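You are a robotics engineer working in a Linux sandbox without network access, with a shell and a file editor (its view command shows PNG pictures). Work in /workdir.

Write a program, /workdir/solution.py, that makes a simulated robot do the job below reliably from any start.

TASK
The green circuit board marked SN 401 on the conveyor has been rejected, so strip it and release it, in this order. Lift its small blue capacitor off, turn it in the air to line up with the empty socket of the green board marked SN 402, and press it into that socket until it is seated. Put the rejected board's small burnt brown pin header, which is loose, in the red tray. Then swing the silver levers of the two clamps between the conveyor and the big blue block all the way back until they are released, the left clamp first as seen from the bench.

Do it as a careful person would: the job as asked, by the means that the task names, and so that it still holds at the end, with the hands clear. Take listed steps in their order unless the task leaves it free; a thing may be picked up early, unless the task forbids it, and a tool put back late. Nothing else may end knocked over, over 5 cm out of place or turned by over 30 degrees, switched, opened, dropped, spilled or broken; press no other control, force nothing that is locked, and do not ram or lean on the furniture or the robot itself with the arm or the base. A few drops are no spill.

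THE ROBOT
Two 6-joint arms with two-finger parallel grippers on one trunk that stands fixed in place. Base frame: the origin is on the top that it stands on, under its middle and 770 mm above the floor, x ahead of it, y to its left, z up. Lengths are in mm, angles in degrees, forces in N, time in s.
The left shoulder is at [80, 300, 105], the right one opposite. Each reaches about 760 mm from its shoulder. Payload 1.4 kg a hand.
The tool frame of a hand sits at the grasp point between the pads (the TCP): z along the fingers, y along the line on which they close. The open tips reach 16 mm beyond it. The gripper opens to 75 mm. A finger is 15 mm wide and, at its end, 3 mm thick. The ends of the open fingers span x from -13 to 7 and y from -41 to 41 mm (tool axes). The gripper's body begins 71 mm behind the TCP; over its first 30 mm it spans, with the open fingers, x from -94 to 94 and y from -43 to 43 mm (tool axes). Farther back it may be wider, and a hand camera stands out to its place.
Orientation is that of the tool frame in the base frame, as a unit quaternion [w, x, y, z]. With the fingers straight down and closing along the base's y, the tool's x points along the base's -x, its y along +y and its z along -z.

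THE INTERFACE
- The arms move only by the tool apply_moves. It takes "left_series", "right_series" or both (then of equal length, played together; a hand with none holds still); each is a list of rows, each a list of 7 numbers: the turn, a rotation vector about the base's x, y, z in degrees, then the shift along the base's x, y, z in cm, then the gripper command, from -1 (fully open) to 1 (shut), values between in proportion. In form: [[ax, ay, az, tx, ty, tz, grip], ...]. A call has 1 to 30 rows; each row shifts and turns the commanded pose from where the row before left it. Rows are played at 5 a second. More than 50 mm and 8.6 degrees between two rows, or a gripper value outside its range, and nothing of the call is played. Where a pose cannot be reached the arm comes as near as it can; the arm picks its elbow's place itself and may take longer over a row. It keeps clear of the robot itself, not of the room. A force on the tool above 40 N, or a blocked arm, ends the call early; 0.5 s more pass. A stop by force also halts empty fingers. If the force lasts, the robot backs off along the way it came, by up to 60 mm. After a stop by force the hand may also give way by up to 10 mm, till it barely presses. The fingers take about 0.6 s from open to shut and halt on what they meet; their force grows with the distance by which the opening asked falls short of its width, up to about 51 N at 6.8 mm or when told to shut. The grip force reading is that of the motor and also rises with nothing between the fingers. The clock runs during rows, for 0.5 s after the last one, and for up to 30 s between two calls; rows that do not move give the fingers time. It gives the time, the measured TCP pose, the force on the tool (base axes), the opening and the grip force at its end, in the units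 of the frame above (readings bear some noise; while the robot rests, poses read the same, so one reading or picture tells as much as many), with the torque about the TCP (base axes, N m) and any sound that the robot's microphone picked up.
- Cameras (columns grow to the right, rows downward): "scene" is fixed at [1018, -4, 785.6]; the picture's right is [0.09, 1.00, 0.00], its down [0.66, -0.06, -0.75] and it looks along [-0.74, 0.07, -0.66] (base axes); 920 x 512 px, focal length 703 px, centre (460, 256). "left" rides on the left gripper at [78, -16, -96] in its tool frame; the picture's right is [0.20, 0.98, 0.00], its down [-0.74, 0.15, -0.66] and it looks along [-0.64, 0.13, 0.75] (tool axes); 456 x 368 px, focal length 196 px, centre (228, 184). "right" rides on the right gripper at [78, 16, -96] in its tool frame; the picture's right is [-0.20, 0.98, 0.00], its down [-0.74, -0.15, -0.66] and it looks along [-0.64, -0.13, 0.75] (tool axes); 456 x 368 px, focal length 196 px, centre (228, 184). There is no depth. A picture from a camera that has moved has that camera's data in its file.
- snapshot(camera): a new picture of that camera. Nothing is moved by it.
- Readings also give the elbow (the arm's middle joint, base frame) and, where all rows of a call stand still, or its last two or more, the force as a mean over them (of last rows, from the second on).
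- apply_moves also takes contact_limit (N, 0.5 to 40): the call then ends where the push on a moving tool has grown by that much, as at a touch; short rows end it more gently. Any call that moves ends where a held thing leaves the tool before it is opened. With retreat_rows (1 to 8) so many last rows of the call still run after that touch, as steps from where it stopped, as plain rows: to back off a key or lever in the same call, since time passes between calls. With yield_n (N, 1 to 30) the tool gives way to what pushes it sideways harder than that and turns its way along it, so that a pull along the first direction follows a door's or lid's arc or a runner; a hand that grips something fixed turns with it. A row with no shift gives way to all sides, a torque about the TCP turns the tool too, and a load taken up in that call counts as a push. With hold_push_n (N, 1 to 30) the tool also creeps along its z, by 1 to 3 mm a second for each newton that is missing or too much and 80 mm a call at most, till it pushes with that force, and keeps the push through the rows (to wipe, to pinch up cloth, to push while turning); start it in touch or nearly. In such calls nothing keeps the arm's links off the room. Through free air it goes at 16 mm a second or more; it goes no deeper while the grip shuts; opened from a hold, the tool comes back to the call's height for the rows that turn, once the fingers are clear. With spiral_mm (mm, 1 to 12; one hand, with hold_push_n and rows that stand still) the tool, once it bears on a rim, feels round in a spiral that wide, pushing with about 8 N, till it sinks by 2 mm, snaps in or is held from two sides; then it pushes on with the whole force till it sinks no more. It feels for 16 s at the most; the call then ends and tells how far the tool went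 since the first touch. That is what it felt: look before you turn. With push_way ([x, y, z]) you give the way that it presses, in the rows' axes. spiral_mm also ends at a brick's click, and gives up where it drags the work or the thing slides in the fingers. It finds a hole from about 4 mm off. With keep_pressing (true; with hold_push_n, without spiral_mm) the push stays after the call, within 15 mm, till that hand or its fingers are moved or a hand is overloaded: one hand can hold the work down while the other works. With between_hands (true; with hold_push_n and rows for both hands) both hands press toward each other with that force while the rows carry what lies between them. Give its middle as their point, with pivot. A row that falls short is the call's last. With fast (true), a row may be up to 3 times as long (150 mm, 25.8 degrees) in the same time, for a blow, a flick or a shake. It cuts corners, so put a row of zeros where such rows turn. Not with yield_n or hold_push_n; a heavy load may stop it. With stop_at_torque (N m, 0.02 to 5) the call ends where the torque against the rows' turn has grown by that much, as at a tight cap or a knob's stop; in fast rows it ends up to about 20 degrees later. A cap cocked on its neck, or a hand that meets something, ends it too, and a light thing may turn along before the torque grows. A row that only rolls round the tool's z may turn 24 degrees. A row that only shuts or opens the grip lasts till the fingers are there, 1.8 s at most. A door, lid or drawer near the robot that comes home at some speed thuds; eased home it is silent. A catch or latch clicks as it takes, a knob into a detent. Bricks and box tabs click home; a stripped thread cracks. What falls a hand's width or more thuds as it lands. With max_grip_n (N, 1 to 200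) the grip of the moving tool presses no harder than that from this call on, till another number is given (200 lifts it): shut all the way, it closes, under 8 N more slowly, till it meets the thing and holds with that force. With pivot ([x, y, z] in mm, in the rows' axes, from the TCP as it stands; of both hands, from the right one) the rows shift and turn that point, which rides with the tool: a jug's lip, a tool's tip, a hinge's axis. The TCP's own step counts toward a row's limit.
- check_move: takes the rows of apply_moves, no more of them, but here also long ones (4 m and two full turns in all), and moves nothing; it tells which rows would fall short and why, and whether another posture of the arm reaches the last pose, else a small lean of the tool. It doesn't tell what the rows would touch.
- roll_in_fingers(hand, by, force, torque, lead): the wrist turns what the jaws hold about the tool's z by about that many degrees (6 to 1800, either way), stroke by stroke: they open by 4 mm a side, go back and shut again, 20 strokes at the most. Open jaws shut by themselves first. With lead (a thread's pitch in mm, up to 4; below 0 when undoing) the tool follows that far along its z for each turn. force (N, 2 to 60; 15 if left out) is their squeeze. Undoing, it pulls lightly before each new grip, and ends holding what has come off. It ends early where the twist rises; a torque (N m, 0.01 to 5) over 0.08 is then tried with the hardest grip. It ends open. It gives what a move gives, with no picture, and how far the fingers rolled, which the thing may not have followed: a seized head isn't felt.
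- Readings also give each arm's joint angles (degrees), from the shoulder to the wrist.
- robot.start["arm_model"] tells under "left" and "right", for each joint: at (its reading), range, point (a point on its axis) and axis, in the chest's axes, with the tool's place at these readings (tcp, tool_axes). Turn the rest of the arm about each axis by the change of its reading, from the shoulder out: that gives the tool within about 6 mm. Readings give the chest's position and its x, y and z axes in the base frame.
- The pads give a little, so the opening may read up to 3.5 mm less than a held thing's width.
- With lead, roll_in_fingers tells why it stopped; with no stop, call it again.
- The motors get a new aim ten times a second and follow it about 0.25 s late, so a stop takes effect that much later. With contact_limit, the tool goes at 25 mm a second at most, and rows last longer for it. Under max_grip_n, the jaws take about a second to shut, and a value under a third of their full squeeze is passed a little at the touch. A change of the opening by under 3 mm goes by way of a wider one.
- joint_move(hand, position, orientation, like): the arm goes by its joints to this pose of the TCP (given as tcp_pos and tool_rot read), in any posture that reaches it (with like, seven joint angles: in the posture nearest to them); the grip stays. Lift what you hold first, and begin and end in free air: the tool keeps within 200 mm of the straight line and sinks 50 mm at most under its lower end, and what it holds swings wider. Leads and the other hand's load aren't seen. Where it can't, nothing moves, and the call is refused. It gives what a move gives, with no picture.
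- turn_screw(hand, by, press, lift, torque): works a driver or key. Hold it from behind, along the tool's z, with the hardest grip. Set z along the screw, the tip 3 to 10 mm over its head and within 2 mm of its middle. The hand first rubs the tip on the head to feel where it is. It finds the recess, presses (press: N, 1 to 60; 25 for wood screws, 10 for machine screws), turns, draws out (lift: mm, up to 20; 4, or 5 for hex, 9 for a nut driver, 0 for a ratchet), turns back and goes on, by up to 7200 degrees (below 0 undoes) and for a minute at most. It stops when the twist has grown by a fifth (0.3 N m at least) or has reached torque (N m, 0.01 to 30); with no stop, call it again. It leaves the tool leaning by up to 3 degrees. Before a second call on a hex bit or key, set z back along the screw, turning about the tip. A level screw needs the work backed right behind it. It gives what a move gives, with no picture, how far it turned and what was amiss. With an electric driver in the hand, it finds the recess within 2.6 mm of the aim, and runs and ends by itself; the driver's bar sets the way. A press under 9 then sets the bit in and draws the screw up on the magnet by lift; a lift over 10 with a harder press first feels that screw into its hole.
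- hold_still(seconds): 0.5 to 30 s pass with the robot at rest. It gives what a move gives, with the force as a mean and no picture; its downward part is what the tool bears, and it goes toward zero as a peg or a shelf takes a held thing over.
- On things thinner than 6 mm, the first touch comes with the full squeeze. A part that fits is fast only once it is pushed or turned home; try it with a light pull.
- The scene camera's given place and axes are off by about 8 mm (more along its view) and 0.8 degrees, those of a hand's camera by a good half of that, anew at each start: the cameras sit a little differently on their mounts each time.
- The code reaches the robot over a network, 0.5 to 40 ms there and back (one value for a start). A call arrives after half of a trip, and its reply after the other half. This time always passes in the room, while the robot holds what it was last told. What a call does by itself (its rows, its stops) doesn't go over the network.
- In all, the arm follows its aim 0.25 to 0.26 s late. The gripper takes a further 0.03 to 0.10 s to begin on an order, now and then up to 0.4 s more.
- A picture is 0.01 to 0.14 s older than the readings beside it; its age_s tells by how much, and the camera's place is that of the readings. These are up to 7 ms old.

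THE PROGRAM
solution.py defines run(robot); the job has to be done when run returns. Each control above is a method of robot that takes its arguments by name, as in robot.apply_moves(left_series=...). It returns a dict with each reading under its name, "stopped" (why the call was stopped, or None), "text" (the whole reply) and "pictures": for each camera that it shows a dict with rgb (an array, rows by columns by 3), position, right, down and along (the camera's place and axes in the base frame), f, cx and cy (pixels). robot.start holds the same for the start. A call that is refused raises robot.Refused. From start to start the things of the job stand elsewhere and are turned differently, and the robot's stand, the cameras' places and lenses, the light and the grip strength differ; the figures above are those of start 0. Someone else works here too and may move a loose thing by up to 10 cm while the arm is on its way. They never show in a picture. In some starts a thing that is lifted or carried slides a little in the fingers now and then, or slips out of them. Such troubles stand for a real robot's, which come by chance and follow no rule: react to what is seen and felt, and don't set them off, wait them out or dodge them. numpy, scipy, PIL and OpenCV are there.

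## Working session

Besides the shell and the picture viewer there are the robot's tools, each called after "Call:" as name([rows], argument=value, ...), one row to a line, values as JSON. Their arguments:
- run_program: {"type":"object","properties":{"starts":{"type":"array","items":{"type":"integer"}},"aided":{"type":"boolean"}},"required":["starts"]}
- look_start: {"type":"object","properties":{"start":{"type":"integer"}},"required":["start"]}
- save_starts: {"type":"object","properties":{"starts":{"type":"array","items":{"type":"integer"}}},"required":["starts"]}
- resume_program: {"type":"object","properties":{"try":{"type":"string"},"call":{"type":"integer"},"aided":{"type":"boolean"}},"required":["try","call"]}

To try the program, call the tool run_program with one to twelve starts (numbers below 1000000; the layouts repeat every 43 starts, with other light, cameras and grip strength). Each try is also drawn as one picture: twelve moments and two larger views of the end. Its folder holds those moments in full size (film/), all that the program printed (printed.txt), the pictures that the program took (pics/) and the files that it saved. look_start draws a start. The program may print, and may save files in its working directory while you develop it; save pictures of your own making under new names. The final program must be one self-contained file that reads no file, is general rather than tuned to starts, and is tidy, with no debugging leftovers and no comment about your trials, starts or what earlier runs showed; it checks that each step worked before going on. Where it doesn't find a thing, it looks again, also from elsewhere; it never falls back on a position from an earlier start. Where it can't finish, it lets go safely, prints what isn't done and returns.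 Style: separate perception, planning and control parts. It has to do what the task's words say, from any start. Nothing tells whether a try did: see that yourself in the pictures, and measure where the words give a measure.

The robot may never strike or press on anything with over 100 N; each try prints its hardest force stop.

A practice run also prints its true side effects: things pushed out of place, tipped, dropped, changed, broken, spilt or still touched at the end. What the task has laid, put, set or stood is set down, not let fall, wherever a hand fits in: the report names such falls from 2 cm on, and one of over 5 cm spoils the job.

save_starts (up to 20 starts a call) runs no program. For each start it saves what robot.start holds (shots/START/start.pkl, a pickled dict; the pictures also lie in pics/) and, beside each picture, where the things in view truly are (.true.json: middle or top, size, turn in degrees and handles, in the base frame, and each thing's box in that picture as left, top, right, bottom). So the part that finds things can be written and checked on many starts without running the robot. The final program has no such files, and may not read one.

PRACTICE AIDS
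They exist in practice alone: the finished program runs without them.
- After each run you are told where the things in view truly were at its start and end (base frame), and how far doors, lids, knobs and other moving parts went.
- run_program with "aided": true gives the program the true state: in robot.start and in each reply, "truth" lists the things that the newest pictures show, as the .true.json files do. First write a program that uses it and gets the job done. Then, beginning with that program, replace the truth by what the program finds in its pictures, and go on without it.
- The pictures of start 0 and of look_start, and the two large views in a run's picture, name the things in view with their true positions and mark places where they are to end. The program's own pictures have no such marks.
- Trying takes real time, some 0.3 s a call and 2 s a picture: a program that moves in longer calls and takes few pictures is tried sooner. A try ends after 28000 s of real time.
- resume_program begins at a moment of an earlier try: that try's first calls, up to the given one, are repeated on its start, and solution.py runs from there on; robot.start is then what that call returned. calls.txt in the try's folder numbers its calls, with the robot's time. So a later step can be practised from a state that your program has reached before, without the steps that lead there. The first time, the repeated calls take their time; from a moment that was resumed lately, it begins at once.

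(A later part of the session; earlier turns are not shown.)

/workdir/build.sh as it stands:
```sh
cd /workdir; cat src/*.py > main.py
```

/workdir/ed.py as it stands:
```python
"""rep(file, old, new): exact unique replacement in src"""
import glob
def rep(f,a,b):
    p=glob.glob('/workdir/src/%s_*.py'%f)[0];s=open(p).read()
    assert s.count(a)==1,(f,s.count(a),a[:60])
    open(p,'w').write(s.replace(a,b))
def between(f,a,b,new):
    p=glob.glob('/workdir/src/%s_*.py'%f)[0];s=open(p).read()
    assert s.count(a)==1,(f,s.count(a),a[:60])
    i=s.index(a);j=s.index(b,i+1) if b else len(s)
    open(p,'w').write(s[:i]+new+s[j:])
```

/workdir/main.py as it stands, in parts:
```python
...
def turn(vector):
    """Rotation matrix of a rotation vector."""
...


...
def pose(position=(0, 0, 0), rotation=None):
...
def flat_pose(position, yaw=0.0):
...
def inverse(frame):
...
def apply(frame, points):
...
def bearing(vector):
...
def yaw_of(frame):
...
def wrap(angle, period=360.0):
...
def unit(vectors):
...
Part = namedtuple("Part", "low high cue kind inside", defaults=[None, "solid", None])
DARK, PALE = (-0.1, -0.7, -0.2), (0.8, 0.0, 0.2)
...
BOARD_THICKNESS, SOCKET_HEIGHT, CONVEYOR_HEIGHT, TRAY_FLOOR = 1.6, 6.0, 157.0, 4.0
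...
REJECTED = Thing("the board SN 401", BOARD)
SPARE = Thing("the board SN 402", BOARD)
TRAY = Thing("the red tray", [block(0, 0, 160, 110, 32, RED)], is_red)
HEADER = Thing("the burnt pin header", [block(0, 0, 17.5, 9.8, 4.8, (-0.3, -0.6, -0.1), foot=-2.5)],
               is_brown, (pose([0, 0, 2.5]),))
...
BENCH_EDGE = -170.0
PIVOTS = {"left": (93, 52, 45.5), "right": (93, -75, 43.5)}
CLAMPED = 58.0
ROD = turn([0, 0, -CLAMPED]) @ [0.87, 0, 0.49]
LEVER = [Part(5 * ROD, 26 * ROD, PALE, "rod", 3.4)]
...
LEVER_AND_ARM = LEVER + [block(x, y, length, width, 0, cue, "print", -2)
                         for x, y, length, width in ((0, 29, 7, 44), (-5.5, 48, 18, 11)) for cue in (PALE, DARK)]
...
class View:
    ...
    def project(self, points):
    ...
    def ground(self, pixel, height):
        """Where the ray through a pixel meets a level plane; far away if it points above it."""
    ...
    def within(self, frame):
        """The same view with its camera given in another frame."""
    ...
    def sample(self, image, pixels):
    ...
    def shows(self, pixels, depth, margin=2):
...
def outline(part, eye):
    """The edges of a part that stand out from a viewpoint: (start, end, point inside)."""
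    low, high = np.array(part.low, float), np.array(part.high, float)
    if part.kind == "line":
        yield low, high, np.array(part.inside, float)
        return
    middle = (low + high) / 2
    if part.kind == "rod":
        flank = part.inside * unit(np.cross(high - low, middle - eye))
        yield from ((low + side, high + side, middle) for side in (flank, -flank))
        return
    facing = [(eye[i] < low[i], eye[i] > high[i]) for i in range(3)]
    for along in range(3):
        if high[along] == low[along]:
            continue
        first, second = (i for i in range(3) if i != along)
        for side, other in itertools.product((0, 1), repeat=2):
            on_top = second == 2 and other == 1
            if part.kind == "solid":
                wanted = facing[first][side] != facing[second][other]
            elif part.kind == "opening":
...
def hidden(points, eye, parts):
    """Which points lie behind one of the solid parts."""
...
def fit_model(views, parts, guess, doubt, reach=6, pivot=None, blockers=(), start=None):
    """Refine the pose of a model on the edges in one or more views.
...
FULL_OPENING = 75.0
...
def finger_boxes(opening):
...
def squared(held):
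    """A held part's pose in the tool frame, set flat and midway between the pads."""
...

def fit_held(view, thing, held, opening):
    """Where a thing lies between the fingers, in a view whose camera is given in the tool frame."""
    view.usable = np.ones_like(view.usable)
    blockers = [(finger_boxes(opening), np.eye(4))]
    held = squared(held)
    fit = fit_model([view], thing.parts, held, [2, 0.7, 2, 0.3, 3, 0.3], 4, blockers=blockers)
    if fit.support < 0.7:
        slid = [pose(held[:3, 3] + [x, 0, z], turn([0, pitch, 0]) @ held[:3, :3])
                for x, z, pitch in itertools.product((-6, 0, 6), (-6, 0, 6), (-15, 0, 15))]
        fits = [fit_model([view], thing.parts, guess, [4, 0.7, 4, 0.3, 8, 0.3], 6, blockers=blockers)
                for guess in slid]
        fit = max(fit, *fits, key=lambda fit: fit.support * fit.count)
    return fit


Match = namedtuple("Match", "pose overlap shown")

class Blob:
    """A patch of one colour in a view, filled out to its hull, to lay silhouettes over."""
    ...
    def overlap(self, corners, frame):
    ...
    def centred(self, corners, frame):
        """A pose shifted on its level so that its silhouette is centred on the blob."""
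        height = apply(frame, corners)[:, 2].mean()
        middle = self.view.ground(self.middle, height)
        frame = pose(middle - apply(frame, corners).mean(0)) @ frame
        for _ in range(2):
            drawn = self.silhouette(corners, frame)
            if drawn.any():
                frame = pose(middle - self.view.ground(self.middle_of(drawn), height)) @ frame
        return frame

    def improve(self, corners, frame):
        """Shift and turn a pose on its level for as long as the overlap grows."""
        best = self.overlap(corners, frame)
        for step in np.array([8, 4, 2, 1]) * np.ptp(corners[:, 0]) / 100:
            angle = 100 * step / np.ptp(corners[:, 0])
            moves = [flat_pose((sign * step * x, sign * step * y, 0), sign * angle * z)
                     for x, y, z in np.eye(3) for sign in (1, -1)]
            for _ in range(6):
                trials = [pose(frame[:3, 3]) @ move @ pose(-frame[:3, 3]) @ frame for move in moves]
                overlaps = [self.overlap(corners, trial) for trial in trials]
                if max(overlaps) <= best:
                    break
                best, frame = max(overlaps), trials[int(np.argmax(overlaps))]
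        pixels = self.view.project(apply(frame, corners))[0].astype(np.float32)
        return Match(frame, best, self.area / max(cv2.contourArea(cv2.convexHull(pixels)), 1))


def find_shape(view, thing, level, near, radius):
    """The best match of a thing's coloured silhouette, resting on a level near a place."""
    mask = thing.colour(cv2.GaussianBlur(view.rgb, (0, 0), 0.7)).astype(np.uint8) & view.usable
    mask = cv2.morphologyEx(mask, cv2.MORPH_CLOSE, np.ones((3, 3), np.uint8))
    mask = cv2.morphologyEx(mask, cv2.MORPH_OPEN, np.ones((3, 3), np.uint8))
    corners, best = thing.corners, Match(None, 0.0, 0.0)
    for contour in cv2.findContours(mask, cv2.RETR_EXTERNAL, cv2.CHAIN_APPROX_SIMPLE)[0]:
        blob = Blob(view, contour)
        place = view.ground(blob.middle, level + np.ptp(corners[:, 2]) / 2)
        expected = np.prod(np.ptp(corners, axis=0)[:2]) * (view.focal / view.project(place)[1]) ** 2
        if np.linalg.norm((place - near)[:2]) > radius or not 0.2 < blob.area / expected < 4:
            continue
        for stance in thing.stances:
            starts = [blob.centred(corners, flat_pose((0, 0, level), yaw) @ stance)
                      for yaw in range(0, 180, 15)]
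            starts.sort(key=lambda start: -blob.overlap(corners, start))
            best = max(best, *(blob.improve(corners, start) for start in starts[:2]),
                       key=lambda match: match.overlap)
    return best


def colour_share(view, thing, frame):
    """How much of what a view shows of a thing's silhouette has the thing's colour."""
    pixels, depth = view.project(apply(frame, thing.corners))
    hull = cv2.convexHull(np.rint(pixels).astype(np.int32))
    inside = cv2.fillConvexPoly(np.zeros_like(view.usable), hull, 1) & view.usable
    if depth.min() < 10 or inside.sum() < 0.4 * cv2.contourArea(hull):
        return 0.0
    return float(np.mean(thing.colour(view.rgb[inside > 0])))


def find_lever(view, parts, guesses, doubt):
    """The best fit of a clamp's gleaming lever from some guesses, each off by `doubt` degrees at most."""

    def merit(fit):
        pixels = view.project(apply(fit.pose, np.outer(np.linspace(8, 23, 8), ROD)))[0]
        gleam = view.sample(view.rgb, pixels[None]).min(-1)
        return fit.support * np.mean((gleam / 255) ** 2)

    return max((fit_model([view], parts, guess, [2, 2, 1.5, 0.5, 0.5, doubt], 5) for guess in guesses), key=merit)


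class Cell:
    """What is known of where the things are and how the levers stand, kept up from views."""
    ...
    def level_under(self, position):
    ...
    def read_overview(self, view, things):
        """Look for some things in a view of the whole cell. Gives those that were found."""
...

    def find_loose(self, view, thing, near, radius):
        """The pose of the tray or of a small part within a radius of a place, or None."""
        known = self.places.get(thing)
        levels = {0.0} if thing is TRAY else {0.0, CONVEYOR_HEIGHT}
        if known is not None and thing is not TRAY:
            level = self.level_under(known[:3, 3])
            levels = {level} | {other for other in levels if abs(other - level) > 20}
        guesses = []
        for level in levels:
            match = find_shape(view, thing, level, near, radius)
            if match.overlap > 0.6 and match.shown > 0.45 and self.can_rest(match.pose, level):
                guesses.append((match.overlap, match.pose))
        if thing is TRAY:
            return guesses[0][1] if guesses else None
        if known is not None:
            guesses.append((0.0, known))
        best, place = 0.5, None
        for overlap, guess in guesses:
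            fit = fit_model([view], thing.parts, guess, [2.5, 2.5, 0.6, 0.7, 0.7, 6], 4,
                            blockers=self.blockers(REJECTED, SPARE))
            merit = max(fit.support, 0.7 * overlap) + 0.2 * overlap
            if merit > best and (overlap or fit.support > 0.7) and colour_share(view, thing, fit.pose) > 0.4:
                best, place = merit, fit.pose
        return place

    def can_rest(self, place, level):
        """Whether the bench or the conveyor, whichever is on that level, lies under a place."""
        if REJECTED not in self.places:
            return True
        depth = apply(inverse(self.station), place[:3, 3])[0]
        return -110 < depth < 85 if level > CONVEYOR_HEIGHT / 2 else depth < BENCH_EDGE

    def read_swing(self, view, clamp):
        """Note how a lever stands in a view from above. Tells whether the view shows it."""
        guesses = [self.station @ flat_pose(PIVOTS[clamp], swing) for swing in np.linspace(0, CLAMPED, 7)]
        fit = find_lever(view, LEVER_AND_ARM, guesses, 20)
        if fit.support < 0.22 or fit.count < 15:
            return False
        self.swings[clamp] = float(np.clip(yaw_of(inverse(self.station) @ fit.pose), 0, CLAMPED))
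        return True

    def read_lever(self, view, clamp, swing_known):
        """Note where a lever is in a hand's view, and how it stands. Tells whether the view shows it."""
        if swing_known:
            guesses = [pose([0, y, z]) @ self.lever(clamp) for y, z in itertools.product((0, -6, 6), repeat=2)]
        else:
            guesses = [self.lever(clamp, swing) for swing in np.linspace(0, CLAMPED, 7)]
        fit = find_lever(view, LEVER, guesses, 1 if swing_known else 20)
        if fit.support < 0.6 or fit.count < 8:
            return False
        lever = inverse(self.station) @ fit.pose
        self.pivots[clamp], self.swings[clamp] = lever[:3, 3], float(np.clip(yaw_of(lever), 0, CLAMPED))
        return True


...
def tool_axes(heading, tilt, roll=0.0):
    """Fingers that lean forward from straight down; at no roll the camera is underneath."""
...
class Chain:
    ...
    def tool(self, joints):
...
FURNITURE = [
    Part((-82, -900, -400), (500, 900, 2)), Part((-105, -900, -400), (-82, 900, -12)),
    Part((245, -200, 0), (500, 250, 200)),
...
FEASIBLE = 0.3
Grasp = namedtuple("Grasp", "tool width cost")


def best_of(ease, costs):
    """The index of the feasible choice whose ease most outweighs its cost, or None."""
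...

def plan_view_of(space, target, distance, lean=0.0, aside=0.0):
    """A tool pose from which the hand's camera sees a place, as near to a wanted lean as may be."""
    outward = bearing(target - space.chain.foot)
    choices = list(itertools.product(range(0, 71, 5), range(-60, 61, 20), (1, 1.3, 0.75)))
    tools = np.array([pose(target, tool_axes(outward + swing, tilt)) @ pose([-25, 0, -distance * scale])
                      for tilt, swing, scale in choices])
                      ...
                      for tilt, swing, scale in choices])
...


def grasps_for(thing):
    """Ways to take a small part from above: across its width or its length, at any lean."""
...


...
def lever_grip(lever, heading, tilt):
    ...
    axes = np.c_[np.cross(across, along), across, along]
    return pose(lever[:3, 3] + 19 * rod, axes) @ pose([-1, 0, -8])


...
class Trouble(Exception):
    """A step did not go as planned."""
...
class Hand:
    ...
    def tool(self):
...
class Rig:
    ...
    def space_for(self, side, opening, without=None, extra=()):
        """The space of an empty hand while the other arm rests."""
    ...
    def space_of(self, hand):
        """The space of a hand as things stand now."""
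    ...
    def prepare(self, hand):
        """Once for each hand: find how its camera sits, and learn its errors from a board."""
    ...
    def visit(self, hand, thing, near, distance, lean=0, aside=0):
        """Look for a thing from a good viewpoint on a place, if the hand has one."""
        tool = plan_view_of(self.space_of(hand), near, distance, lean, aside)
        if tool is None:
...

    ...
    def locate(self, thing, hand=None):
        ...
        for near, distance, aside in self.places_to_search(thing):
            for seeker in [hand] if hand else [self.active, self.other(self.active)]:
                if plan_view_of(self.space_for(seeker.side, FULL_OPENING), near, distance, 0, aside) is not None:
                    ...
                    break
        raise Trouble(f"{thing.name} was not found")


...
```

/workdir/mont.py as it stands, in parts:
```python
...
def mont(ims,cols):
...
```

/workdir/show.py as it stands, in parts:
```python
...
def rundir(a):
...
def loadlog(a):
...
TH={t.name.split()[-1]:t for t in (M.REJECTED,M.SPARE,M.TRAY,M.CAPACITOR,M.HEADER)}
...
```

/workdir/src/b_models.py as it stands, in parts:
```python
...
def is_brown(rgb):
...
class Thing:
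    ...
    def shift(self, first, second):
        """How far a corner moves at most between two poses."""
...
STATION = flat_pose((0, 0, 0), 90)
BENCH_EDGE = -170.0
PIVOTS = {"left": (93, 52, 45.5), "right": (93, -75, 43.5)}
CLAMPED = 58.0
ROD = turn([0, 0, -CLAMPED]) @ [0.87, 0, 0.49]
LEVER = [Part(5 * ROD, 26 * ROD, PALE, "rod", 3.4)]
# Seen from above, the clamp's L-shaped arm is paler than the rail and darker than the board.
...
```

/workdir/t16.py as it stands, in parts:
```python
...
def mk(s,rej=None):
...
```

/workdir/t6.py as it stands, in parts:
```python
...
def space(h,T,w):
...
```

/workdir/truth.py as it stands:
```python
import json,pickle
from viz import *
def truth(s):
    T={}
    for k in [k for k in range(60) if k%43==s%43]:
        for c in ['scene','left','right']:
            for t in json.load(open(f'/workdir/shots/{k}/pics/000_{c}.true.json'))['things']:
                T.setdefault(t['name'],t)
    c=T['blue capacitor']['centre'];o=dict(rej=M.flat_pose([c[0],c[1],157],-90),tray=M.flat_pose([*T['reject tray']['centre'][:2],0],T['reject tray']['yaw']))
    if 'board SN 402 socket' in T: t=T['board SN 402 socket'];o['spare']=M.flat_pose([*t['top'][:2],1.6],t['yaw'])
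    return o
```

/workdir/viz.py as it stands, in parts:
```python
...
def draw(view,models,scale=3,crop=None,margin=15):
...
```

```bash
cd /workdir; export OMP_NUM_THREADS=1; cat > e3.py <<'E'
from ed import *
# rod tip
rep('c','''        yield from ((low + side, high + side, middle) for side in (flank, -flank))
''','''        yield from ((low + side, high + side, middle) for side in (flank, -flank))
        tip = low + (high - low) * (1 + part.inside / np.linalg.norm(high - low))
        yield tip - 0.7 * flank, tip + 0.7 * flank, middle
''')
rep('b','Part(5 * ROD, 26 * ROD, PALE, "rod", 3.4)','Part(5 * ROD, 23 * ROD, PALE, "rod", 3.4)')
between('f','def find_lever',None,'''def find_lever(view, parts, guess, starts, doubt):
    """The best fit of a clamp's gleaming lever, whose angle may be off the guess by `doubt`."""

    def merit(fit):
        pixels = view.project(apply(fit.pose, np.outer(np.linspace(8, 23, 8), ROD)))[0]
        gleam = view.sample(view.rgb, pixels[None]).min(-1)
        return fit.support * np.mean((gleam / 255) ** 2)

    return max((fit_model([view], parts, guess, [2, 2, 2, 0.5, 0.5, doubt], 5, start=start) for start in starts),
               key=merit)
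''')
between('g','    def read_swing',None,'''    def read_swing(self, view, clamp):
        """Note how a lever stands in a view from above. Tells whether the view shows it."""
        starts = [self.station @ flat_pose(PIVOTS[clamp], swing) for swing in np.linspace(0, CLAMPED, 7)]
        fit = find_lever(view, LEVER_AND_ARM, starts[3], starts, 90)
        if fit.support < 0.22 or fit.count < 15:
            return False
        self.swings[clamp] = float(np.clip(yaw_of(inverse(self.station) @ fit.pose), 0, CLAMPED))
        return True

    def read_lever(self, view, clamp, swing_known):
        """Note where a lever is in a hand's view, and how it stands. Tells whether the view shows it."""
        guess = self.station @ flat_pose(PIVOTS[clamp], self.swings[clamp])
        swings = [self.swings[clamp]] if swing_known else np.linspace(0, CLAMPED, 5)
        starts = [pose([0, y, z]) @ self.lever(clamp, swing)
                  for swing in swings for y, z in ((0, 0), (-7, 0), (7, 0), (0, -6), (0, 6))]
        fit = find_lever(view, LEVER, guess, starts, 0.5 if swing_known else 40)
        if fit.support < 0.6 or fit.count < 8:
            return False
        lever = inverse(self.station) @ fit.pose
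        self.pivots[clamp], self.swings[clamp] = lever[:3, 3], float(np.clip(yaw_of(lever), 0, CLAMPED))
        return True
''')
E
python e3.py; sh build.sh; cat > t28.py <<'E'
from show import *
import re
np.set_printoptions(precision=1,suppress=True)
ims=[]
for run in sys.argv[1:]:
    L=loadlog(run)
    for l in open(rundir(run)+'/events.txt'):
        m=re.search(r'lever (left|right) v(\d+).*\[([-\d.]+)\]$',l)
        if not m or L[int(m[2])]['side']=='scene': continue
        e=L[int(m[2])];v=e['view'];c=M.Cell();c.places[M.REJECTED]=e['places']['401'];c.swings[m[1]]=float(m[3])
        ok=c.read_lever(v,m[1],True);d=np.subtract(c.pivots[m[1]],M.PIVOTS[m[1]])
        print(run,m[1],e['side'][0],m[2],m[3],ok,d,'along %.1f'%(d@M.turn([0,0,c.swings[m[1]]])@M.ROD))
        f=c.lever(m[1]);p=v.project(M.apply(f,14*M.ROD))[0].astype(int);r=25
        ims.append(draw(v,[(M.LEVER,f)],4,(p[0]-r,p[1]-r,p[0]+r,p[1]+r))[::-1,::-1])
cv2.imwrite('v/m.png',mont(ims,9))
E
python t28.py 019_start0 022_start1 022_start15 022_start23
```

```text
019_start0 left l 27 58.0 True [ 0.4 -1.2  1.3] along 1.0
019_start0 left l 28 58.0 True [ 0.2 -3.3  0.4] along 0.4
019_start0 left l 29 -0.0 True [-1.  -2.8  1.6] along 2.4
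019_start0 right l 31 58.0 True [ 0.4 -2.4  2.8] along 1.7
019_start0 right l 32 58.0 True [ 0.1 -2.6  3.2] along 1.6
019_start0 right l 33 0.7 True [-0.2 -2.5  3.6] along 3.5
022_start1 left l 23 58.0 True [0.5 3.1 0.6] along 0.8
022_start1 left l 24 58.0 True [0.4 3.  0.8] along 0.8
022_start1 left l 25 0.4 True [-0.1 -0.8  2.2] along 1.6
022_start1 right r 30 58.0 True [ 0.2 -0.2  2. ] along 1.2
022_start1 right r 31 58.0 True [ 0.1 -0.2  2.2] along 1.2
022_start1 right r 33 37.7 True [ 0.9 -2.5  1.7] along 2.4
022_start1 right r 35 37.7 True [-0.  -4.5  1. ] along 1.8
022_start1 right r 36 37.7 True [-0.4 -4.8  1.2] along 1.7
022_start1 right r 37 14.1 True [-0.6 -4.6 -0.3] along 2.2
022_start15 left l 46 58.0 True [ 0.8 -0.4  2.8] along 2.1
022_start15 left l 47 58.0 True [ 0.6 -2.5  2.9] along 1.9
022_start15 left l 48 0.1 True [-0.1 -1.3  1.6] along 1.7
022_start15 right r 53 58.0 True [-0.1  1.   1.5] along 0.7
022_start15 right r 54 58.0 True [-0.8  3.5  1.6] along 0.1
022_start15 right r 55 15.3 True [0.2 1.  0.8] along 0.0
022_start15 right r 57 15.3 True [0.3 0.4 0.2] along 0.0
022_start23 left l 25 58.0 True [0.5 1.  1.3] along 1.1
022_start23 left l 26 58.0 True [0.3 0.7 0.2] along 0.4
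022_start23 left l 27 -0.0 True [0.9 1.2 1.1] along 0.1
022_start23 right r 32 58.0 True [ 0.6 -0.9  1.9] along 1.4
022_start23 right r 33 58.0 True [0.3 0.3 2.2] along 1.4
022_start23 right r 34 8.8 True [ 0.4 -3.1  1.5] along 3.0
```

View /workdir/v/m.png

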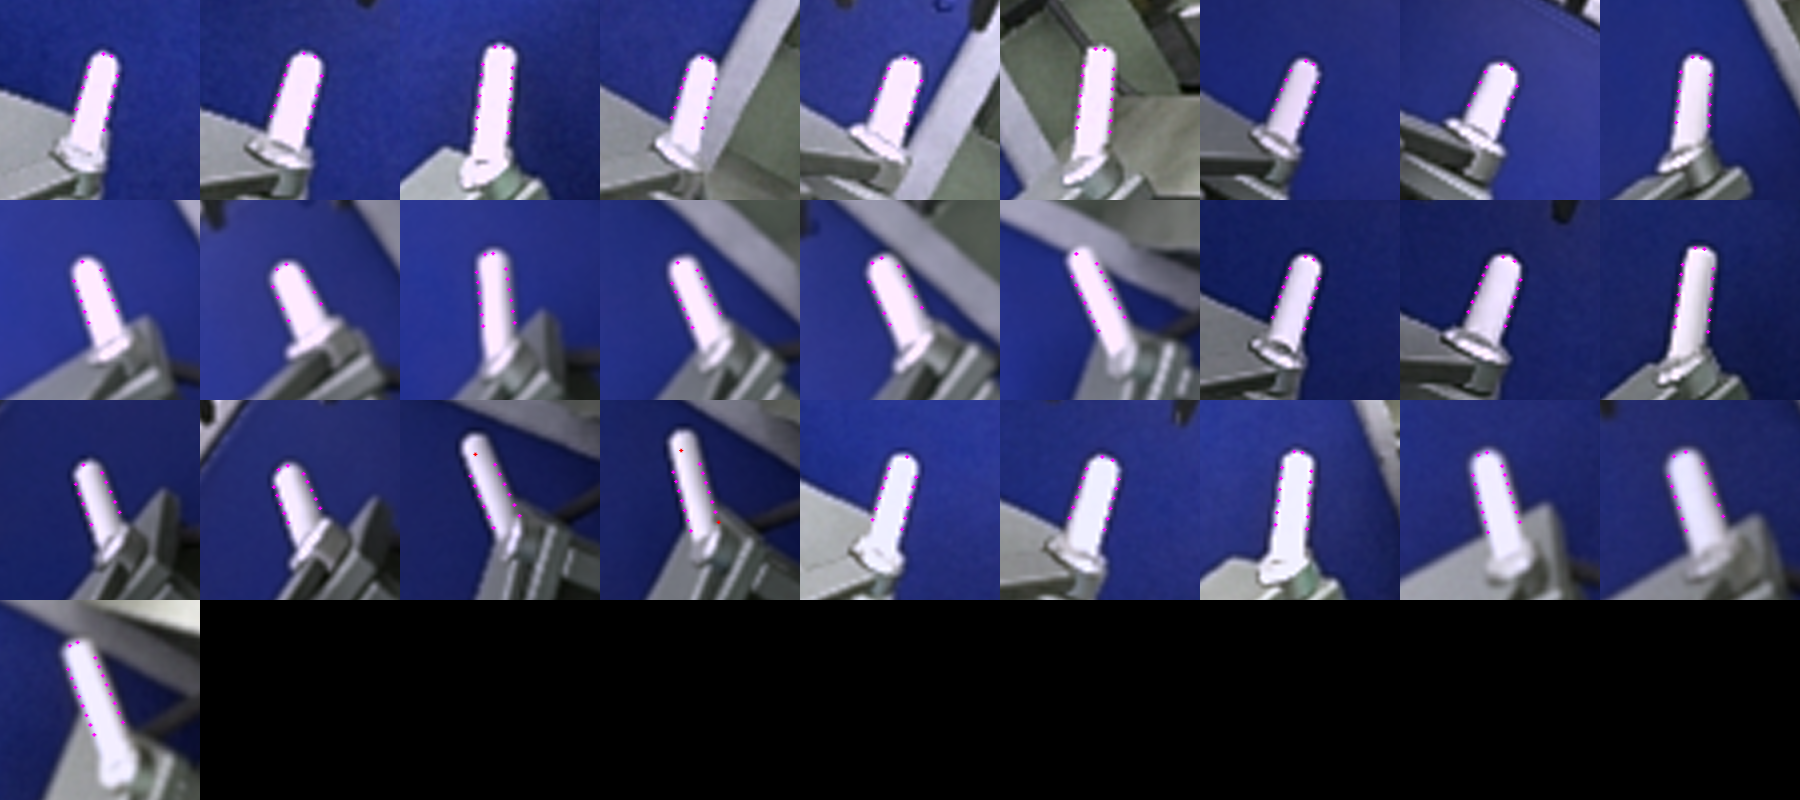

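```bash
cd /workdir; export OMP_NUM_THREADS=1; cat > e4.py <<'E'
from ed import *
rep('c','''        tip = low + (high - low) * (1 + part.inside / np.linalg.norm(high - low))
''','''        tip = high + part.inside * unit(np.cross(middle - eye, flank))
''')
rep('b','Part(5 * ROD, 23 * ROD','Part(5 * ROD, 24 * ROD')
rep('m','19 * rod','20.5 * rod')
# held
between('e','def fit_held',None,'''def fit_held(view, thing, held, opening, blockers):
    """Where a thing lies between the fingers; the view and the blockers are given in the tool frame.

    A picture tells little about the thing's distance, so that is kept unless it has slid.
    """
    sight = held[:3, 3] - view.camera[:3, 3]
    frame = pose(rotation=turn([0, np.degrees(np.arctan2(sight[0], sight[2])), 0]))
    view, held = view.within(frame), inverse(frame) @ squared(held)
    view.usable = np.ones_like(view.usable)
    blockers = [(parts, inverse(frame) @ place) for parts, place in [(finger_boxes(opening), np.eye(4)), *blockers]]
    fit = fit_model([view], thing.parts, held, [2, 0.7, 0.2, 0.3, 3, 0.3], 4, blockers=blockers)
    if fit.support < 0.7 or thing.shift(held, fit.pose) > 3:
        slid = [pose(held[:3, 3] + [x, 0, z], turn([0, pitch, 0]) @ held[:3, :3])
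                for x, z, pitch in itertools.product((0, -6, 6), (0, -6, 6), (0, -15, 15))]
        fits = [fit_model([view], thing.parts, held, [8, 0.7, 5, 0.3, 15, 0.3], 6, blockers=blockers, start=start)
                for start in slid]
        fit = max(fit, *fits, key=lambda fit: fit.support * fit.count)
    return fit._replace(pose=frame @ fit.pose)
''')
# loose things
between('g','    def find_loose','    def read_swing','''    def find_loose(self, view, thing, near, radius):
        """The pose of the tray or of a small part within a radius of a place, or None."""
        known = self.places.get(thing)
        levels = {0.0} if thing is TRAY else {0.0, CONVEYOR_HEIGHT}
        if known is not None and thing is not TRAY:
            level = self.level_under(known[:3, 3])
            levels = {level} | {other for other in levels if abs(other - level) > 20}
        matches = [match for level in levels for match in find_shapes(view, thing, level, near, radius)
                   if match.overlap > 0.6 and match.shown > 0.45 and self.can_rest(view, match.pose, level)]
        if thing is TRAY:
            return max(matches, key=lambda match: match.area).pose if matches else None
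        guesses = [(match.pose, 0.0) for match in matches] + ([] if known is None else [(known, 0.12)])
        best, place = 0.0, None
        for guess, bonus in guesses:
            fit = fit_model([view], thing.parts, guess, [2.5, 2.5, 0.3, 0.3, 0.3, 6], 4,
                            blockers=self.blockers(REJECTED, SPARE))
            if fit.support > max(best - bonus, 0.55) and colour_share(view, thing, fit.pose) > 0.55:
                best, place = fit.support + bonus, fit.pose
        return place

    def can_rest(self, view, place, level):
        """Whether the bench or the conveyor, whichever is on that level, bears a place in plain view."""
        if REJECTED not in self.places:
            return True
        local, eye = apply(inverse(self.station), [place[:3, 3], view.camera[:3, 3]])
        if level > CONVEYOR_HEIGHT / 2:
            return -110 < local[0] < 85
        return local[0] < BENCH_EDGE and not hidden(local[None], eye, [CONVEYOR])[0]

''')
rep('b','''BENCH_EDGE = -170.0
''','''BENCH_EDGE = -170.0
CONVEYOR = Part((-82, -900, -400), (500, 900, 2))
''')
rep('l','Part((-82, -900, -400), (500, 900, 2)), Part((-105','CONVEYOR, Part((-105')
rep('f','"pose overlap shown"','"pose overlap shown area"')
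rep('f','''        return Match(frame, best, self.area / max(cv2.contourArea(cv2.convexHull(pixels)), 1))''','''        return Match(frame, best, self.area / max(cv2.contourArea(cv2.convexHull(pixels)), 1), self.area)''')
between('f','def find_shape','def colour_share','''def find_shapes(view, thing, level, near, radius):
    """Match a thing's silhouette, resting on a level near a place, to each patch of its colour."""
    mask = thing.colour(cv2.GaussianBlur(view.rgb, (0, 0), 0.7)).astype(np.uint8) & view.usable
    mask = cv2.morphologyEx(mask, cv2.MORPH_CLOSE, np.ones((3, 3), np.uint8))
    mask = cv2.morphologyEx(mask, cv2.MORPH_OPEN, np.ones((3, 3), np.uint8))
    corners = thing.corners
    for contour in cv2.findContours(mask, cv2.RETR_EXTERNAL, cv2.CHAIN_APPROX_SIMPLE)[0]:
        blob = Blob(view, contour)
        place = view.ground(blob.middle, level + np.ptp(corners[:, 2]) / 2)
        expected = np.prod(np.ptp(corners, axis=0)[:2]) * (view.focal / view.project(place)[1]) ** 2
        if np.linalg.norm((place - near)[:2]) > radius or not 0.2 < blob.area / expected < 4:
            continue
        for stance in thing.stances:
            starts = [blob.centred(corners, flat_pose((0, 0, level), yaw) @ stance) for yaw in range(0, 180, 15)]
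            starts.sort(key=lambda start: -blob.overlap(corners, start))
            for start in starts[:2]:
                yield blob.improve(corners, start)


''')
E
python e4.py; sh build.sh; cat > t29.py <<'E'
"""header detection on all logged views, no prior"""
from show import *
np.set_printoptions(precision=1,suppress=True)
for run in sys.argv[1:]:
    L=loadlog(run);out=[]
    for i,e in enumerate(L):
        P=e.get('places') or next((x['places'] for x in L[i:] if 'places' in x),None)
        if not P or '401' not in P: continue
        v=e['view'];c=M.Cell();c.places={TH[k]:p for k,p in P.items() if k!='header'}
        if e['side']=='scene': c.read_overview(v,[M.REJECTED,M.TRAY])
        h=c.find_loose(v,M.HEADER,v.camera[:3,3]*(e['side']!='scene'),700 if e['side']=='scene' else 350)
        T=c.places[M.REJECTED]@M.pose([0,-29,2.5]);px,d=v.project(T[:3,3])
        if h is not None:
            r=M.inverse(T)@h;f=M.fit_model([v],M.HEADER.parts,h,[2.5,2.5,.3,.3,.3,6],4,blockers=c.blockers(M.REJECTED))
            out.append('%d%s:%s%.0f s%.2f c%.2f'%(i,e['side'][0],r[:2,3] if abs(r[:2,3]).max()<20 else h[:3,3].round(),M.wrap(M.yaw_of(r),180),f.support,M.colour_share(v,M.HEADER,h)))
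        elif v.shows(px,d) and v.camera[2,3]>165 and d<330: out.append('%d:-(%d)'%(i,d))
    print(run,' | '.join(out))
E
python t29.py 019_start0 022_start1 022_start15 022_start23
```

```text
019_start0 2:-(203) | 4l:[-0.5 -1.2]-4 s0.67 c0.57 | 5l:[0.7 0.1]1 s1.00 c0.62 | 6l:[0.9 0.4]1 s0.97 c0.65 | 15l:[ 0.2 -1.5]-2 s0.88 c0.64 | 16:-(166) | 17:-(138) | 18:-(195) | 19:-(247) | 20l:[ 0.4 -1.5]7 s0.96 c0.65 | 21l:[ 0.  -0.9]-7 s0.86 c0.71 | 24l:[ 208. -160.    3.]56 s0.80 c0.79 | 25l:[ 208. -160.    3.]58 s0.94 c0.78 | 26:-(163) | 30:-(160)
022_start1 0s:[-0.3  0.1]3 s0.81 c0.62 | 4:-(167) | 5l:[ 0.1 -0.4]5 s0.92 c0.63 | 6l:[-0.2 -0.3]3 s0.90 c0.71 | 14s:[-0.1  0.3]-1 s0.94 c0.63 | 15l:[-0.4 -1.9]3 s0.96 c0.65 | 16l:[-0.3 -1.3]-1 s1.00 c0.72 | 17l:[-0.7  1.5]-3 s1.00 c0.77 | 21l:[ 256. -298.    3.]-44 s0.69 c0.80 | 22:-(168) | 29:-(183) | 32:-(172) | 34:-(170)
022_start15 5l:[-0.3 -0.6]-1 s0.68 c0.64 | 6l:[-0.  -0.5]4 s0.89 c0.65 | 7l:[0.3 0.1]2 s0.86 c0.71 | 34s:[-0.1  0.2]-8 s0.83 c0.55 | 35:-(192) | 37:-(229) | 38:-(149) | 39:-(251) | 42:-(329) | 45l:[-0.5 -1.2]-8 s0.67 c0.65 | 49:-(185) | 50:-(223) | 52:-(197) | 56:-(176)
022_start23 0s:[ 309. -497.    2.]-54 s0.70 c0.88 | 4l:[ 0.2 -0.6]7 s0.78 c0.58 | 5l:[-1.  -1.1]2 s1.00 c0.61 | 6l:[1.1 0.6]2 s0.90 c0.64 | 16s:[ 310. -497.    2.]-61 s0.50 c0.77 | 17l:[-0.3 -1.3]-1 s0.72 c0.65 | 18l:[-0.2 -0.6]-2 s0.81 c0.66 | 19l:[-0.6  1.5]-3 s0.96 c0.75 | 22l:[ 231. -315.    2.]-77 s0.78 c0.69 | 24:-(167) | 31:-(163)
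```

```bash
cd /workdir; export OMP_NUM_THREADS=1; cat > t30.py <<'E'
from show import *
np.set_printoptions(precision=1,suppress=True);ims=[]
for run,idx in (('019_start0',(16,17,18,19)),('022_start1',(4,)),('022_start15',(35,49,52,56,43)),('022_start23',(0,))):
  L=loadlog(run)
  for i in idx:
    e=L[i];P=e.get('places') or L[4]['places'];v=e['view'];c=M.Cell();c.places={TH[k]:p for k,p in P.items() if k!='header'}
    T=P['401']@M.pose([0,-29,2.5]);lv=157
    if i==43: T=P['header'];lv=0
    if i==0: T=M.pose([309,-497,2]);lv=0
    s=''
    for m in list(M.find_shapes(v,M.HEADER,lv,T[:3,3],30))+[M.Match(T,0,0,0)]:
        f=M.fit_model([v],M.HEADER.parts,m.pose,[2.5,2.5,.3,.3,.3,6],4,blockers=c.blockers(M.REJECTED))
        s+=' | o%.2f y%.0f>%.0f s%.2f c%.2f'%(m.overlap,M.wrap(M.yaw_of(m.pose)+90,180),M.wrap(M.yaw_of(f.pose)+90,180),f.support,M.colour_share(v,M.HEADER,f.pose))
    print(i,s)
    p=v.project(T[:3,3])[0].astype(int);r=22;k=7;b=(max(p[0]-r,0),max(p[1]-r,0),p[0]+r,p[1]+r)
    m=M.is_brown(cv2.GaussianBlur(v.rgb,(0,0),.7)).astype(np.uint8)[b[1]:b[3],b[0]:b[2]]
    im=draw(v,[(M.HEADER.parts,f.pose)],k,b).copy()
    cv2.drawContours(im,cv2.findContours(cv2.resize(m,None,fx=k,fy=k,interpolation=0),cv2.RETR_LIST,1)[0],-1,(0,255,255),1)
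    ims.append(lab(im[::-1,::-1].copy(),i))
cv2.imwrite('v/m.png',mont(ims,6))
E
python t30.py
```

```text
16  | o0.75 y19>13 s0.52 c0.67 | o0.72 y-23>-18 s0.50 c0.68 | o0.00 y-0>-2 s0.68 c0.65
17  | o0.84 y15>20 s0.48 c0.74 | o0.84 y6>13 s0.48 c0.76 | o0.00 y-0>2 s0.52 c0.65
18  | o0.59 y29>32 s0.56 c0.52 | o0.60 y-14>-5 s0.79 c0.52 | o0.00 y-0>1 s0.89 c0.53
19  | o0.51 y23>17 s0.67 c0.43 | o0.51 y22>16 s0.67 c0.42 | o0.00 y-0>-0 s1.00 c0.41
4  | o0.71 y-25>-26 s0.39 c0.66 | o0.71 y-22>-23 s0.43 c0.65 | o0.00 y0>1 s0.62 c0.69
35  | o0.55 y-30>-15 s0.61 c0.49 | o0.54 y-27>-14 s0.61 c0.49 | o0.00 y0>-0 s0.94 c0.52
49  | o0.00 y-0>-1 s0.30 c0.02
52  | o0.58 y-39>-28 s0.47 c0.51 | o0.57 y-39>-28 s0.53 c0.50 | o0.00 y-1>-2 s0.82 c0.49
56  | o0.64 y-31>-21 s0.52 c0.60 | o0.58 y30>26 s0.65 c0.54 | o0.00 y-0>-2 s0.86 c0.58
43  | o0.71 y-79>-69 s0.26 c0.70 | o0.71 y-78>-69 s0.32 c0.67 | o0.27 y-68>-66 s0.39 c0.21 | o0.26 y-64>-63 s0.39 c0.19 | o0.00 y-62>-63 s0.43 c0.63
0  | o0.61 y-68>-68 s0.45 c0.86 | o0.67 y-53>-54 s0.62 c0.88 | o0.00 y-90>-89 s0.58 c0.91
```

View /workdir/v/m.png

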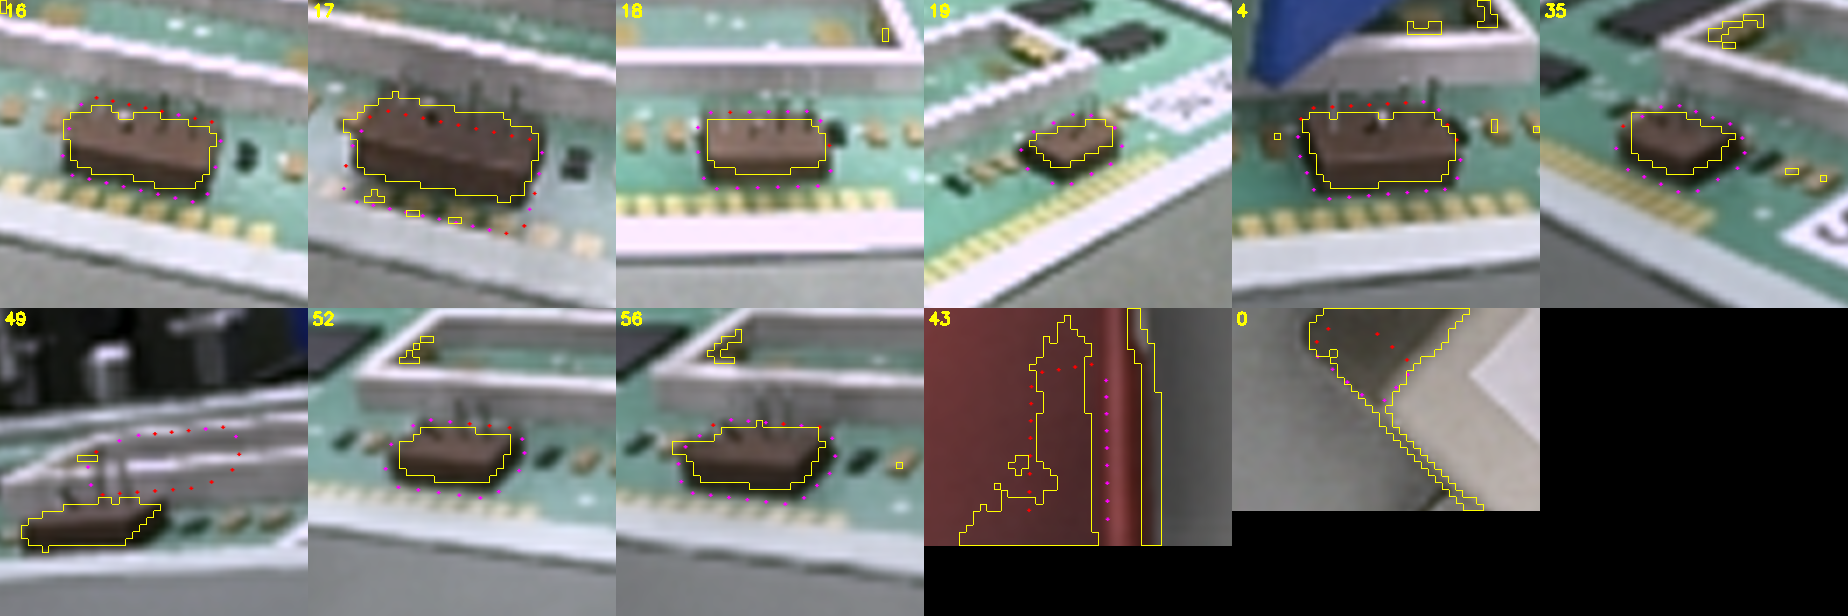

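```bash
cd /workdir; export OMP_NUM_THREADS=1; cat > e5.py <<'E'
from ed import *
rep('f','''        pixels = self.view.project(apply(frame, corners))[0].astype(np.float32)
        return Match(frame, best, self.area / max(cv2.contourArea(cv2.convexHull(pixels)), 1), self.area)
''','''        return frame

    def match(self, corners, frame):
        pixels = self.view.project(apply(frame, corners))[0].astype(np.float32)
        whole = max(cv2.contourArea(cv2.convexHull(pixels)), 1)
        return Match(frame, self.overlap(corners, frame), self.area / whole, self.area)
''')
rep('f','''            for start in starts[:2]:
                yield blob.improve(corners, start)
''','''            for frame in [blob.improve(corners, start) for start in starts[:2]] + starts:
                yield blob.match(corners, frame)
''')
between('f','def colour_share','def find_lever','''def stands_out(view, thing, frame):
    """Whether a thing's silhouette has the thing's colour, and what lies round it another."""
    pixels, depth = view.project(apply(frame, thing.corners))
    hull = cv2.convexHull(np.rint(pixels).astype(np.int32))
    drawn = cv2.fillConvexPoly(np.zeros_like(view.usable), hull, 1)
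    inside = view.rgb[cv2.erode(drawn, None) & view.usable > 0]
    ring = view.rgb[(cv2.dilate(drawn, None, iterations=3) - cv2.dilate(drawn, None)) & view.usable > 0]
    if depth.min() < 10 or min(len(inside), len(ring)) < 8 or len(inside) < 0.3 * cv2.contourArea(hull):
        return False
    unlike = np.linalg.norm(ring - np.median(inside, 0), axis=1) > 25
    return np.mean(thing.colour(inside)) > 0.55 and np.mean(unlike) > 0.8


''')
rep('g','if match.overlap > 0.6 and match.shown > 0.45 and','if match.overlap > 0.45 and match.shown > 0.4 and')
rep('g','''            return max(matches, key=lambda match: match.area).pose if matches else None
''','''            best = max(matches, key=lambda match: match.area * match.overlap, default=None)
            return best.pose if best and best.overlap > 0.65 else None
''')
rep('g','max(best - bonus, 0.55) and colour_share(view, thing, fit.pose) > 0.55','max(best - bonus, 0.5) and stands_out(view, thing, fit.pose)')
E
python e5.py; sh build.sh; sed -i "s/ s%.2f c%.2f'/ s%.2f'/; s/,f.support,M.colour_share(v,M.HEADER,h))/,f.support)/" t29.py; time python t29.py 019_start0 022_start1 022_start15 022_start23; cat t12.py | head -30
```

```text
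019_start0 2:-(203) | 4l:[-0.4 -1.3]1 s0.61 | 5l:[0.7 0.1]1 s1.00 | 6l:[0.9 0.4]1 s0.97 | 14s:[-0.2 -0.9]-1 s1.00 | 15l:[ 0.2 -1.5]-0 s0.88 | 16l:[ 0.1 -1.1]-1 s0.70 | 17l:[-3.6 -1. ]-85 s0.75 | 18l:[-0.3 -1.2]1 s0.89 | 19l:[-6.3 -4.7]9 s1.00 | 20l:[ 0.2 -1.3]-5 s0.96 | 21l:[ 0.  -0.9]-7 s0.86 | 24l:[ 208. -160.    3.]58 s0.80 | 25l:[ 208. -160.    3.]58 s0.94 | 26:-(163) | 30:-(160)
022_start1 0s:[-0.3  0.1]3 s0.81 | 4l:[ 1.1 -1.6]87 s0.59 | 5l:[ 0.  -0.4]1 s0.92 | 6l:[-0.3 -0.3]2 s0.90 | 14s:[-0.1  0.3]-1 s0.94 | 15l:[-0.4 -2. ]1 s1.00 | 16l:[-0.3 -1.3]-1 s1.00 | 17l:[-0.7  1.5]-3 s1.00 | 20l:[ 259. -302.    2.]-44 s0.65 | 21l:[ 256. -298.    3.]-44 s0.69 | 22:-(168) | 29:-(183) | 32:-(172) | 34:-(170)
022_start15 5l:[-0.3 -0.6]-1 s0.68 | 6l:[-0.  -0.4]1 s0.89 | 7l:[0.3 0.2]-1 s0.82 | 34s:[-0.1  0.1]-2 s0.94 | 35r:[14.4 -9.7]-11 s0.72 | 36s:[-0.1  0.1]-2 s0.94 | 37r:[ 5.7 -9. ]-1 s0.81 | 38:-(149) | 39:-(251) | 42:-(329) | 45l:[-0.5 -1.2]-6 s0.67 | 49r:[525.  56. 160.]-46 s0.65 | 50r:[ -3.2 -13. ]-90 s0.92 | 51s:[-0.2  0.1]-2 s0.94 | 52r:[ 6.7 -9.4]15 s0.52 | 56r:[ 4.8 -7. ]12 s0.73
022_start23 0s:[0.  0.7]-1 s0.92 | 4l:[ 0.  -0.5]0 s0.83 | 5l:[-1.1 -1.1]1 s1.00 | 6l:[1.1 0.7]-2 s0.90 | 16s:[ -33. -584.    3.]-29 s0.57 | 17l:[-0.3 -1.3]-1 s0.72 | 18l:[-0.2 -0.6]-2 s0.81 | 19l:[-0.6  1.6]-9 s0.96 | 22l:[ 231. -315.    2.]-77 s0.78 | 23l:[ 234. -317.    3.]9 s0.59 | 24:-(167) | 31:-(163)
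from truth import *
import time
np.set_printoptions(precision=1,suppress=True,linewidth=150)
R=pickle.load(open('rej_scene.pkl','rb'));rows=[]
for s in range(60):
    v=M.View(load(s)['pictures']['scene']);T=truth(s);t=time.time()
    a=M.unit(R[s][:3,3]-v.camera[:3,3]);b=M.unit(T['rej'][:3,3]-v.camera[:3,3])
    S=R[s]@M.STATION
    c=M.find_shape(v,M.CAPACITOR,R[s][2,3],R[s][:3,3],100);ce=M.inverse(S)@c.pose if c.pose is not None else np.eye(4)
    L=[M.find_lever(v,S,k) for k in M.PIVOTS]
    v.camera[:3,:3]=M.turn(np.degrees(np.cross(a,b)))@v.camera[:3,:3]
    m=M.find_shape(v,M.TRAY,0,np.array([200,0,0]),700)
    e=(m.pose-T['tray'])[:2,3] if m.pose is not None else None

    rows.append([c.overlap,*ce[:3,3],M.wrap(M.yaw_of(ce)+48,180)]+[x for f in L for x in (f.support,M.yaw_of(M.inverse(S)@f.pose),*(M.inverse(S)@f.pose)[:3,3])]+[time.time()-t])
rows=np.array(rows);np.set_printoptions(precision=2)
for f in (np.min,np.median,np.max): print(f(rows,0))
real	1m28.401s
user	1m23.322s
sys	0m4.660s
```

```bash
cd /workdir; export OMP_NUM_THREADS=1; cat > e6.py <<'E'
from ed import *
rep('f','''def stands_out(view, thing, frame):
    """Whether a thing's silhouette has the thing's colour, and what lies round it another."""''','''def distinctness(view, thing, frame):
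    """The share of a silhouette's surroundings that differ from it, if it has the thing's colour."""''')
rep('f','''        return False
    unlike = np.linalg.norm(ring - np.median(inside, 0), axis=1) > 25
    return np.mean(thing.colour(inside)) > 0.55 and np.mean(unlike) > 0.8
''','''        return 0.0
    unlike = np.linalg.norm(ring - np.median(inside, 0), axis=1) > 25
    return float(np.mean(unlike)) if np.mean(thing.colour(inside)) > 0.55 else 0.0
''')
rep('g','''        levels = {0.0} if thing is TRAY else {0.0, CONVEYOR_HEIGHT}
''','''        conveyor = self.places[REJECTED][2, 3] if REJECTED in self.places else CONVEYOR_HEIGHT
        levels = {0.0} if thing is TRAY else {0.0, conveyor}
''')
rep('g','''            if fit.support > max(best - bonus, 0.5) and stands_out(view, thing, fit.pose):
                best, place = fit.support + bonus, fit.pose
''','''            distinct = distinctness(view, thing, fit.pose) if fit.support > 0.5 else 0.0
            if distinct > 0.8 and fit.support + 2 * distinct + bonus > best:
                best, place = fit.support + 2 * distinct + bonus, fit.pose
''')
rep('g','(known, 0.12)','(known, 0.2)')
between('m','def plan_view_of','def grasps_for','''def plan_lookout(space, target, distance, lean=0.0, aside=0.0):
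    """A tool pose from which the hand's camera sees a place, at about a wanted distance and lean."""
    outward = bearing(target - space.chain.foot)
    choices = np.array(list(itertools.product(range(0, 71, 5), range(-60, 61, 20), (0.75, 1, 1.25, 1.5, 1.8))))
    tools = np.array([pose(target, tool_axes(outward + swing, tilt)) @ pose([-25, 0, -distance * scale])
                      for tilt, swing, scale in choices])
    costs = np.abs(choices - [lean, aside, 1]) @ [1 / 150, 1 / 200, 0.4] + np.maximum(choices[:, 0] - 45, 0) / 50
    ease = space.ease(tools[:, None], 40, False) - 0.3
    best = best_of(ease, costs)
    return Lookout(None, -np.inf) if best is None else Lookout(tools[best], ease[best] - costs[best])


''')
rep('m','''Grasp = namedtuple("Grasp", "tool width cost")
''','''Grasp = namedtuple("Grasp", "tool width cost")
Lookout = namedtuple("Lookout", "tool merit")
''')
rep('q','tool = plan_view_of(self.space_of(hand), near, distance, lean, aside)','tool = plan_lookout(self.space_of(hand), near, distance, lean, aside).tool')
between('q','            for seeker in [hand] if hand','        raise Trouble(f"{thing.name} was not found")','''            merits = {seeker: plan_lookout(self.space_for(seeker.side, FULL_OPENING), near, distance, 0, aside).merit
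                      + 0.1 * (seeker is self.active) + 0.2 * seeker.prepared
                      for seeker in ([hand] if hand else self.hands.values())}
            seeker = max(merits, key=merits.get)
            if merits[seeker] > -np.inf:
                self.prepare(seeker)
                if self.visit(seeker, thing, near, distance, 0, aside):
                    return seeker
''')
E
python e6.py; sh build.sh; cat > t31.py <<'E'
from t16 import *
np.set_printoptions(precision=2)
for rej in ((524,124),(524,74),(524,24),(574,124),(574,74),(574,24),(574,-76)):
    c,sf=mk(0,rej);t=c.places[M.REJECTED][:3,3];o=str(rej)
    for side in ch:
        l=M.plan_lookout(sf(side,75),t,110);cam=M.apply(l.tool,[78,0,-96])-t
        o+=' | %s m%.2f tilt %.0f dist %.0f elev %.0f'%(side,l.merit,np.degrees(np.arccos(-l.tool[2,2])),np.linalg.norm(cam),np.degrees(np.arcsin(M.unit(cam)[2])))
    print(o)
E
python t31.py; python t29.py 019_start0 022_start15
```

```text
(524, 124) | left m0.47 tilt 35 dist 213 elev 41 | right m0.17 tilt 50 dist 239 elev 27
(524, 74) | left m0.43 tilt 40 dist 213 elev 36 | right m0.27 tilt 50 dist 213 elev 26
(524, 24) | left m0.43 tilt 40 dist 213 elev 36 | right m0.40 tilt 45 dist 213 elev 31
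(574, 124) | left m0.40 tilt 45 dist 213 elev 31 | right m0.04 tilt 55 dist 213 elev 21
(574, 74) | left m0.40 tilt 45 dist 213 elev 31 | right m0.13 tilt 55 dist 213 elev 21
(574, 24) | left m0.36 tilt 45 dist 213 elev 31 | right m0.27 tilt 50 dist 213 elev 26
(574, -76) | left m0.13 tilt 55 dist 213 elev 21 | right m0.40 tilt 45 dist 213 elev 31
019_start0 2:-(203) | 4l:[-0.3 -0.7]1 s0.61 | 5l:[ 0.1 -0.4]0 s1.00 | 6l:[-0.  -0.4]-0 s0.97 | 14s:[-0.2 -0.9]-1 s1.00 | 15l:[ 0.1 -0.9]1 s0.84 | 16l:[ 0.  -0.5]-1 s0.68 | 17l:[-3.5 -1.6]-85 s0.75 | 18l:[-0.3 -1.1]1 s0.89 | 19l:[-1.1 -1.4]9 s0.92 | 20l:[-0.  -0.8]-5 s0.96 | 21l:[ 0. -1.]-8 s0.86 | 24l:[ 208. -160.    3.]58 s0.80 | 25l:[ 208. -160.    3.]58 s0.94 | 26:-(163) | 30:-(160)
022_start15 5l:[-0.2 -0.7]6 s0.68 | 6l:[-0.1 -0.5]1 s0.89 | 7l:[-0.1 -0.2]-1 s0.83 | 34s:[-0.1  0.1]-2 s0.94 | 35r:[ 0.1 -1. ]-1 s0.94 | 36s:[-0.1  0.1]-2 s0.94 | 37r:[590.  84. 152.]90 s1.00 | 38:-(149) | 39:-(251) | 42:-(329) | 45l:[-0.2 -0.6]1 s0.71 | 49r:[524.  55. 160.]-46 s0.65 | 50r:[ -3.4 -14. ]-90 s0.92 | 51s:[-0.2  0.1]-2 s0.94 | 52r:[ 0.3 -0.9]-1 s0.94 | 56r:[ 0.1 -0.9]-1 s0.91
```

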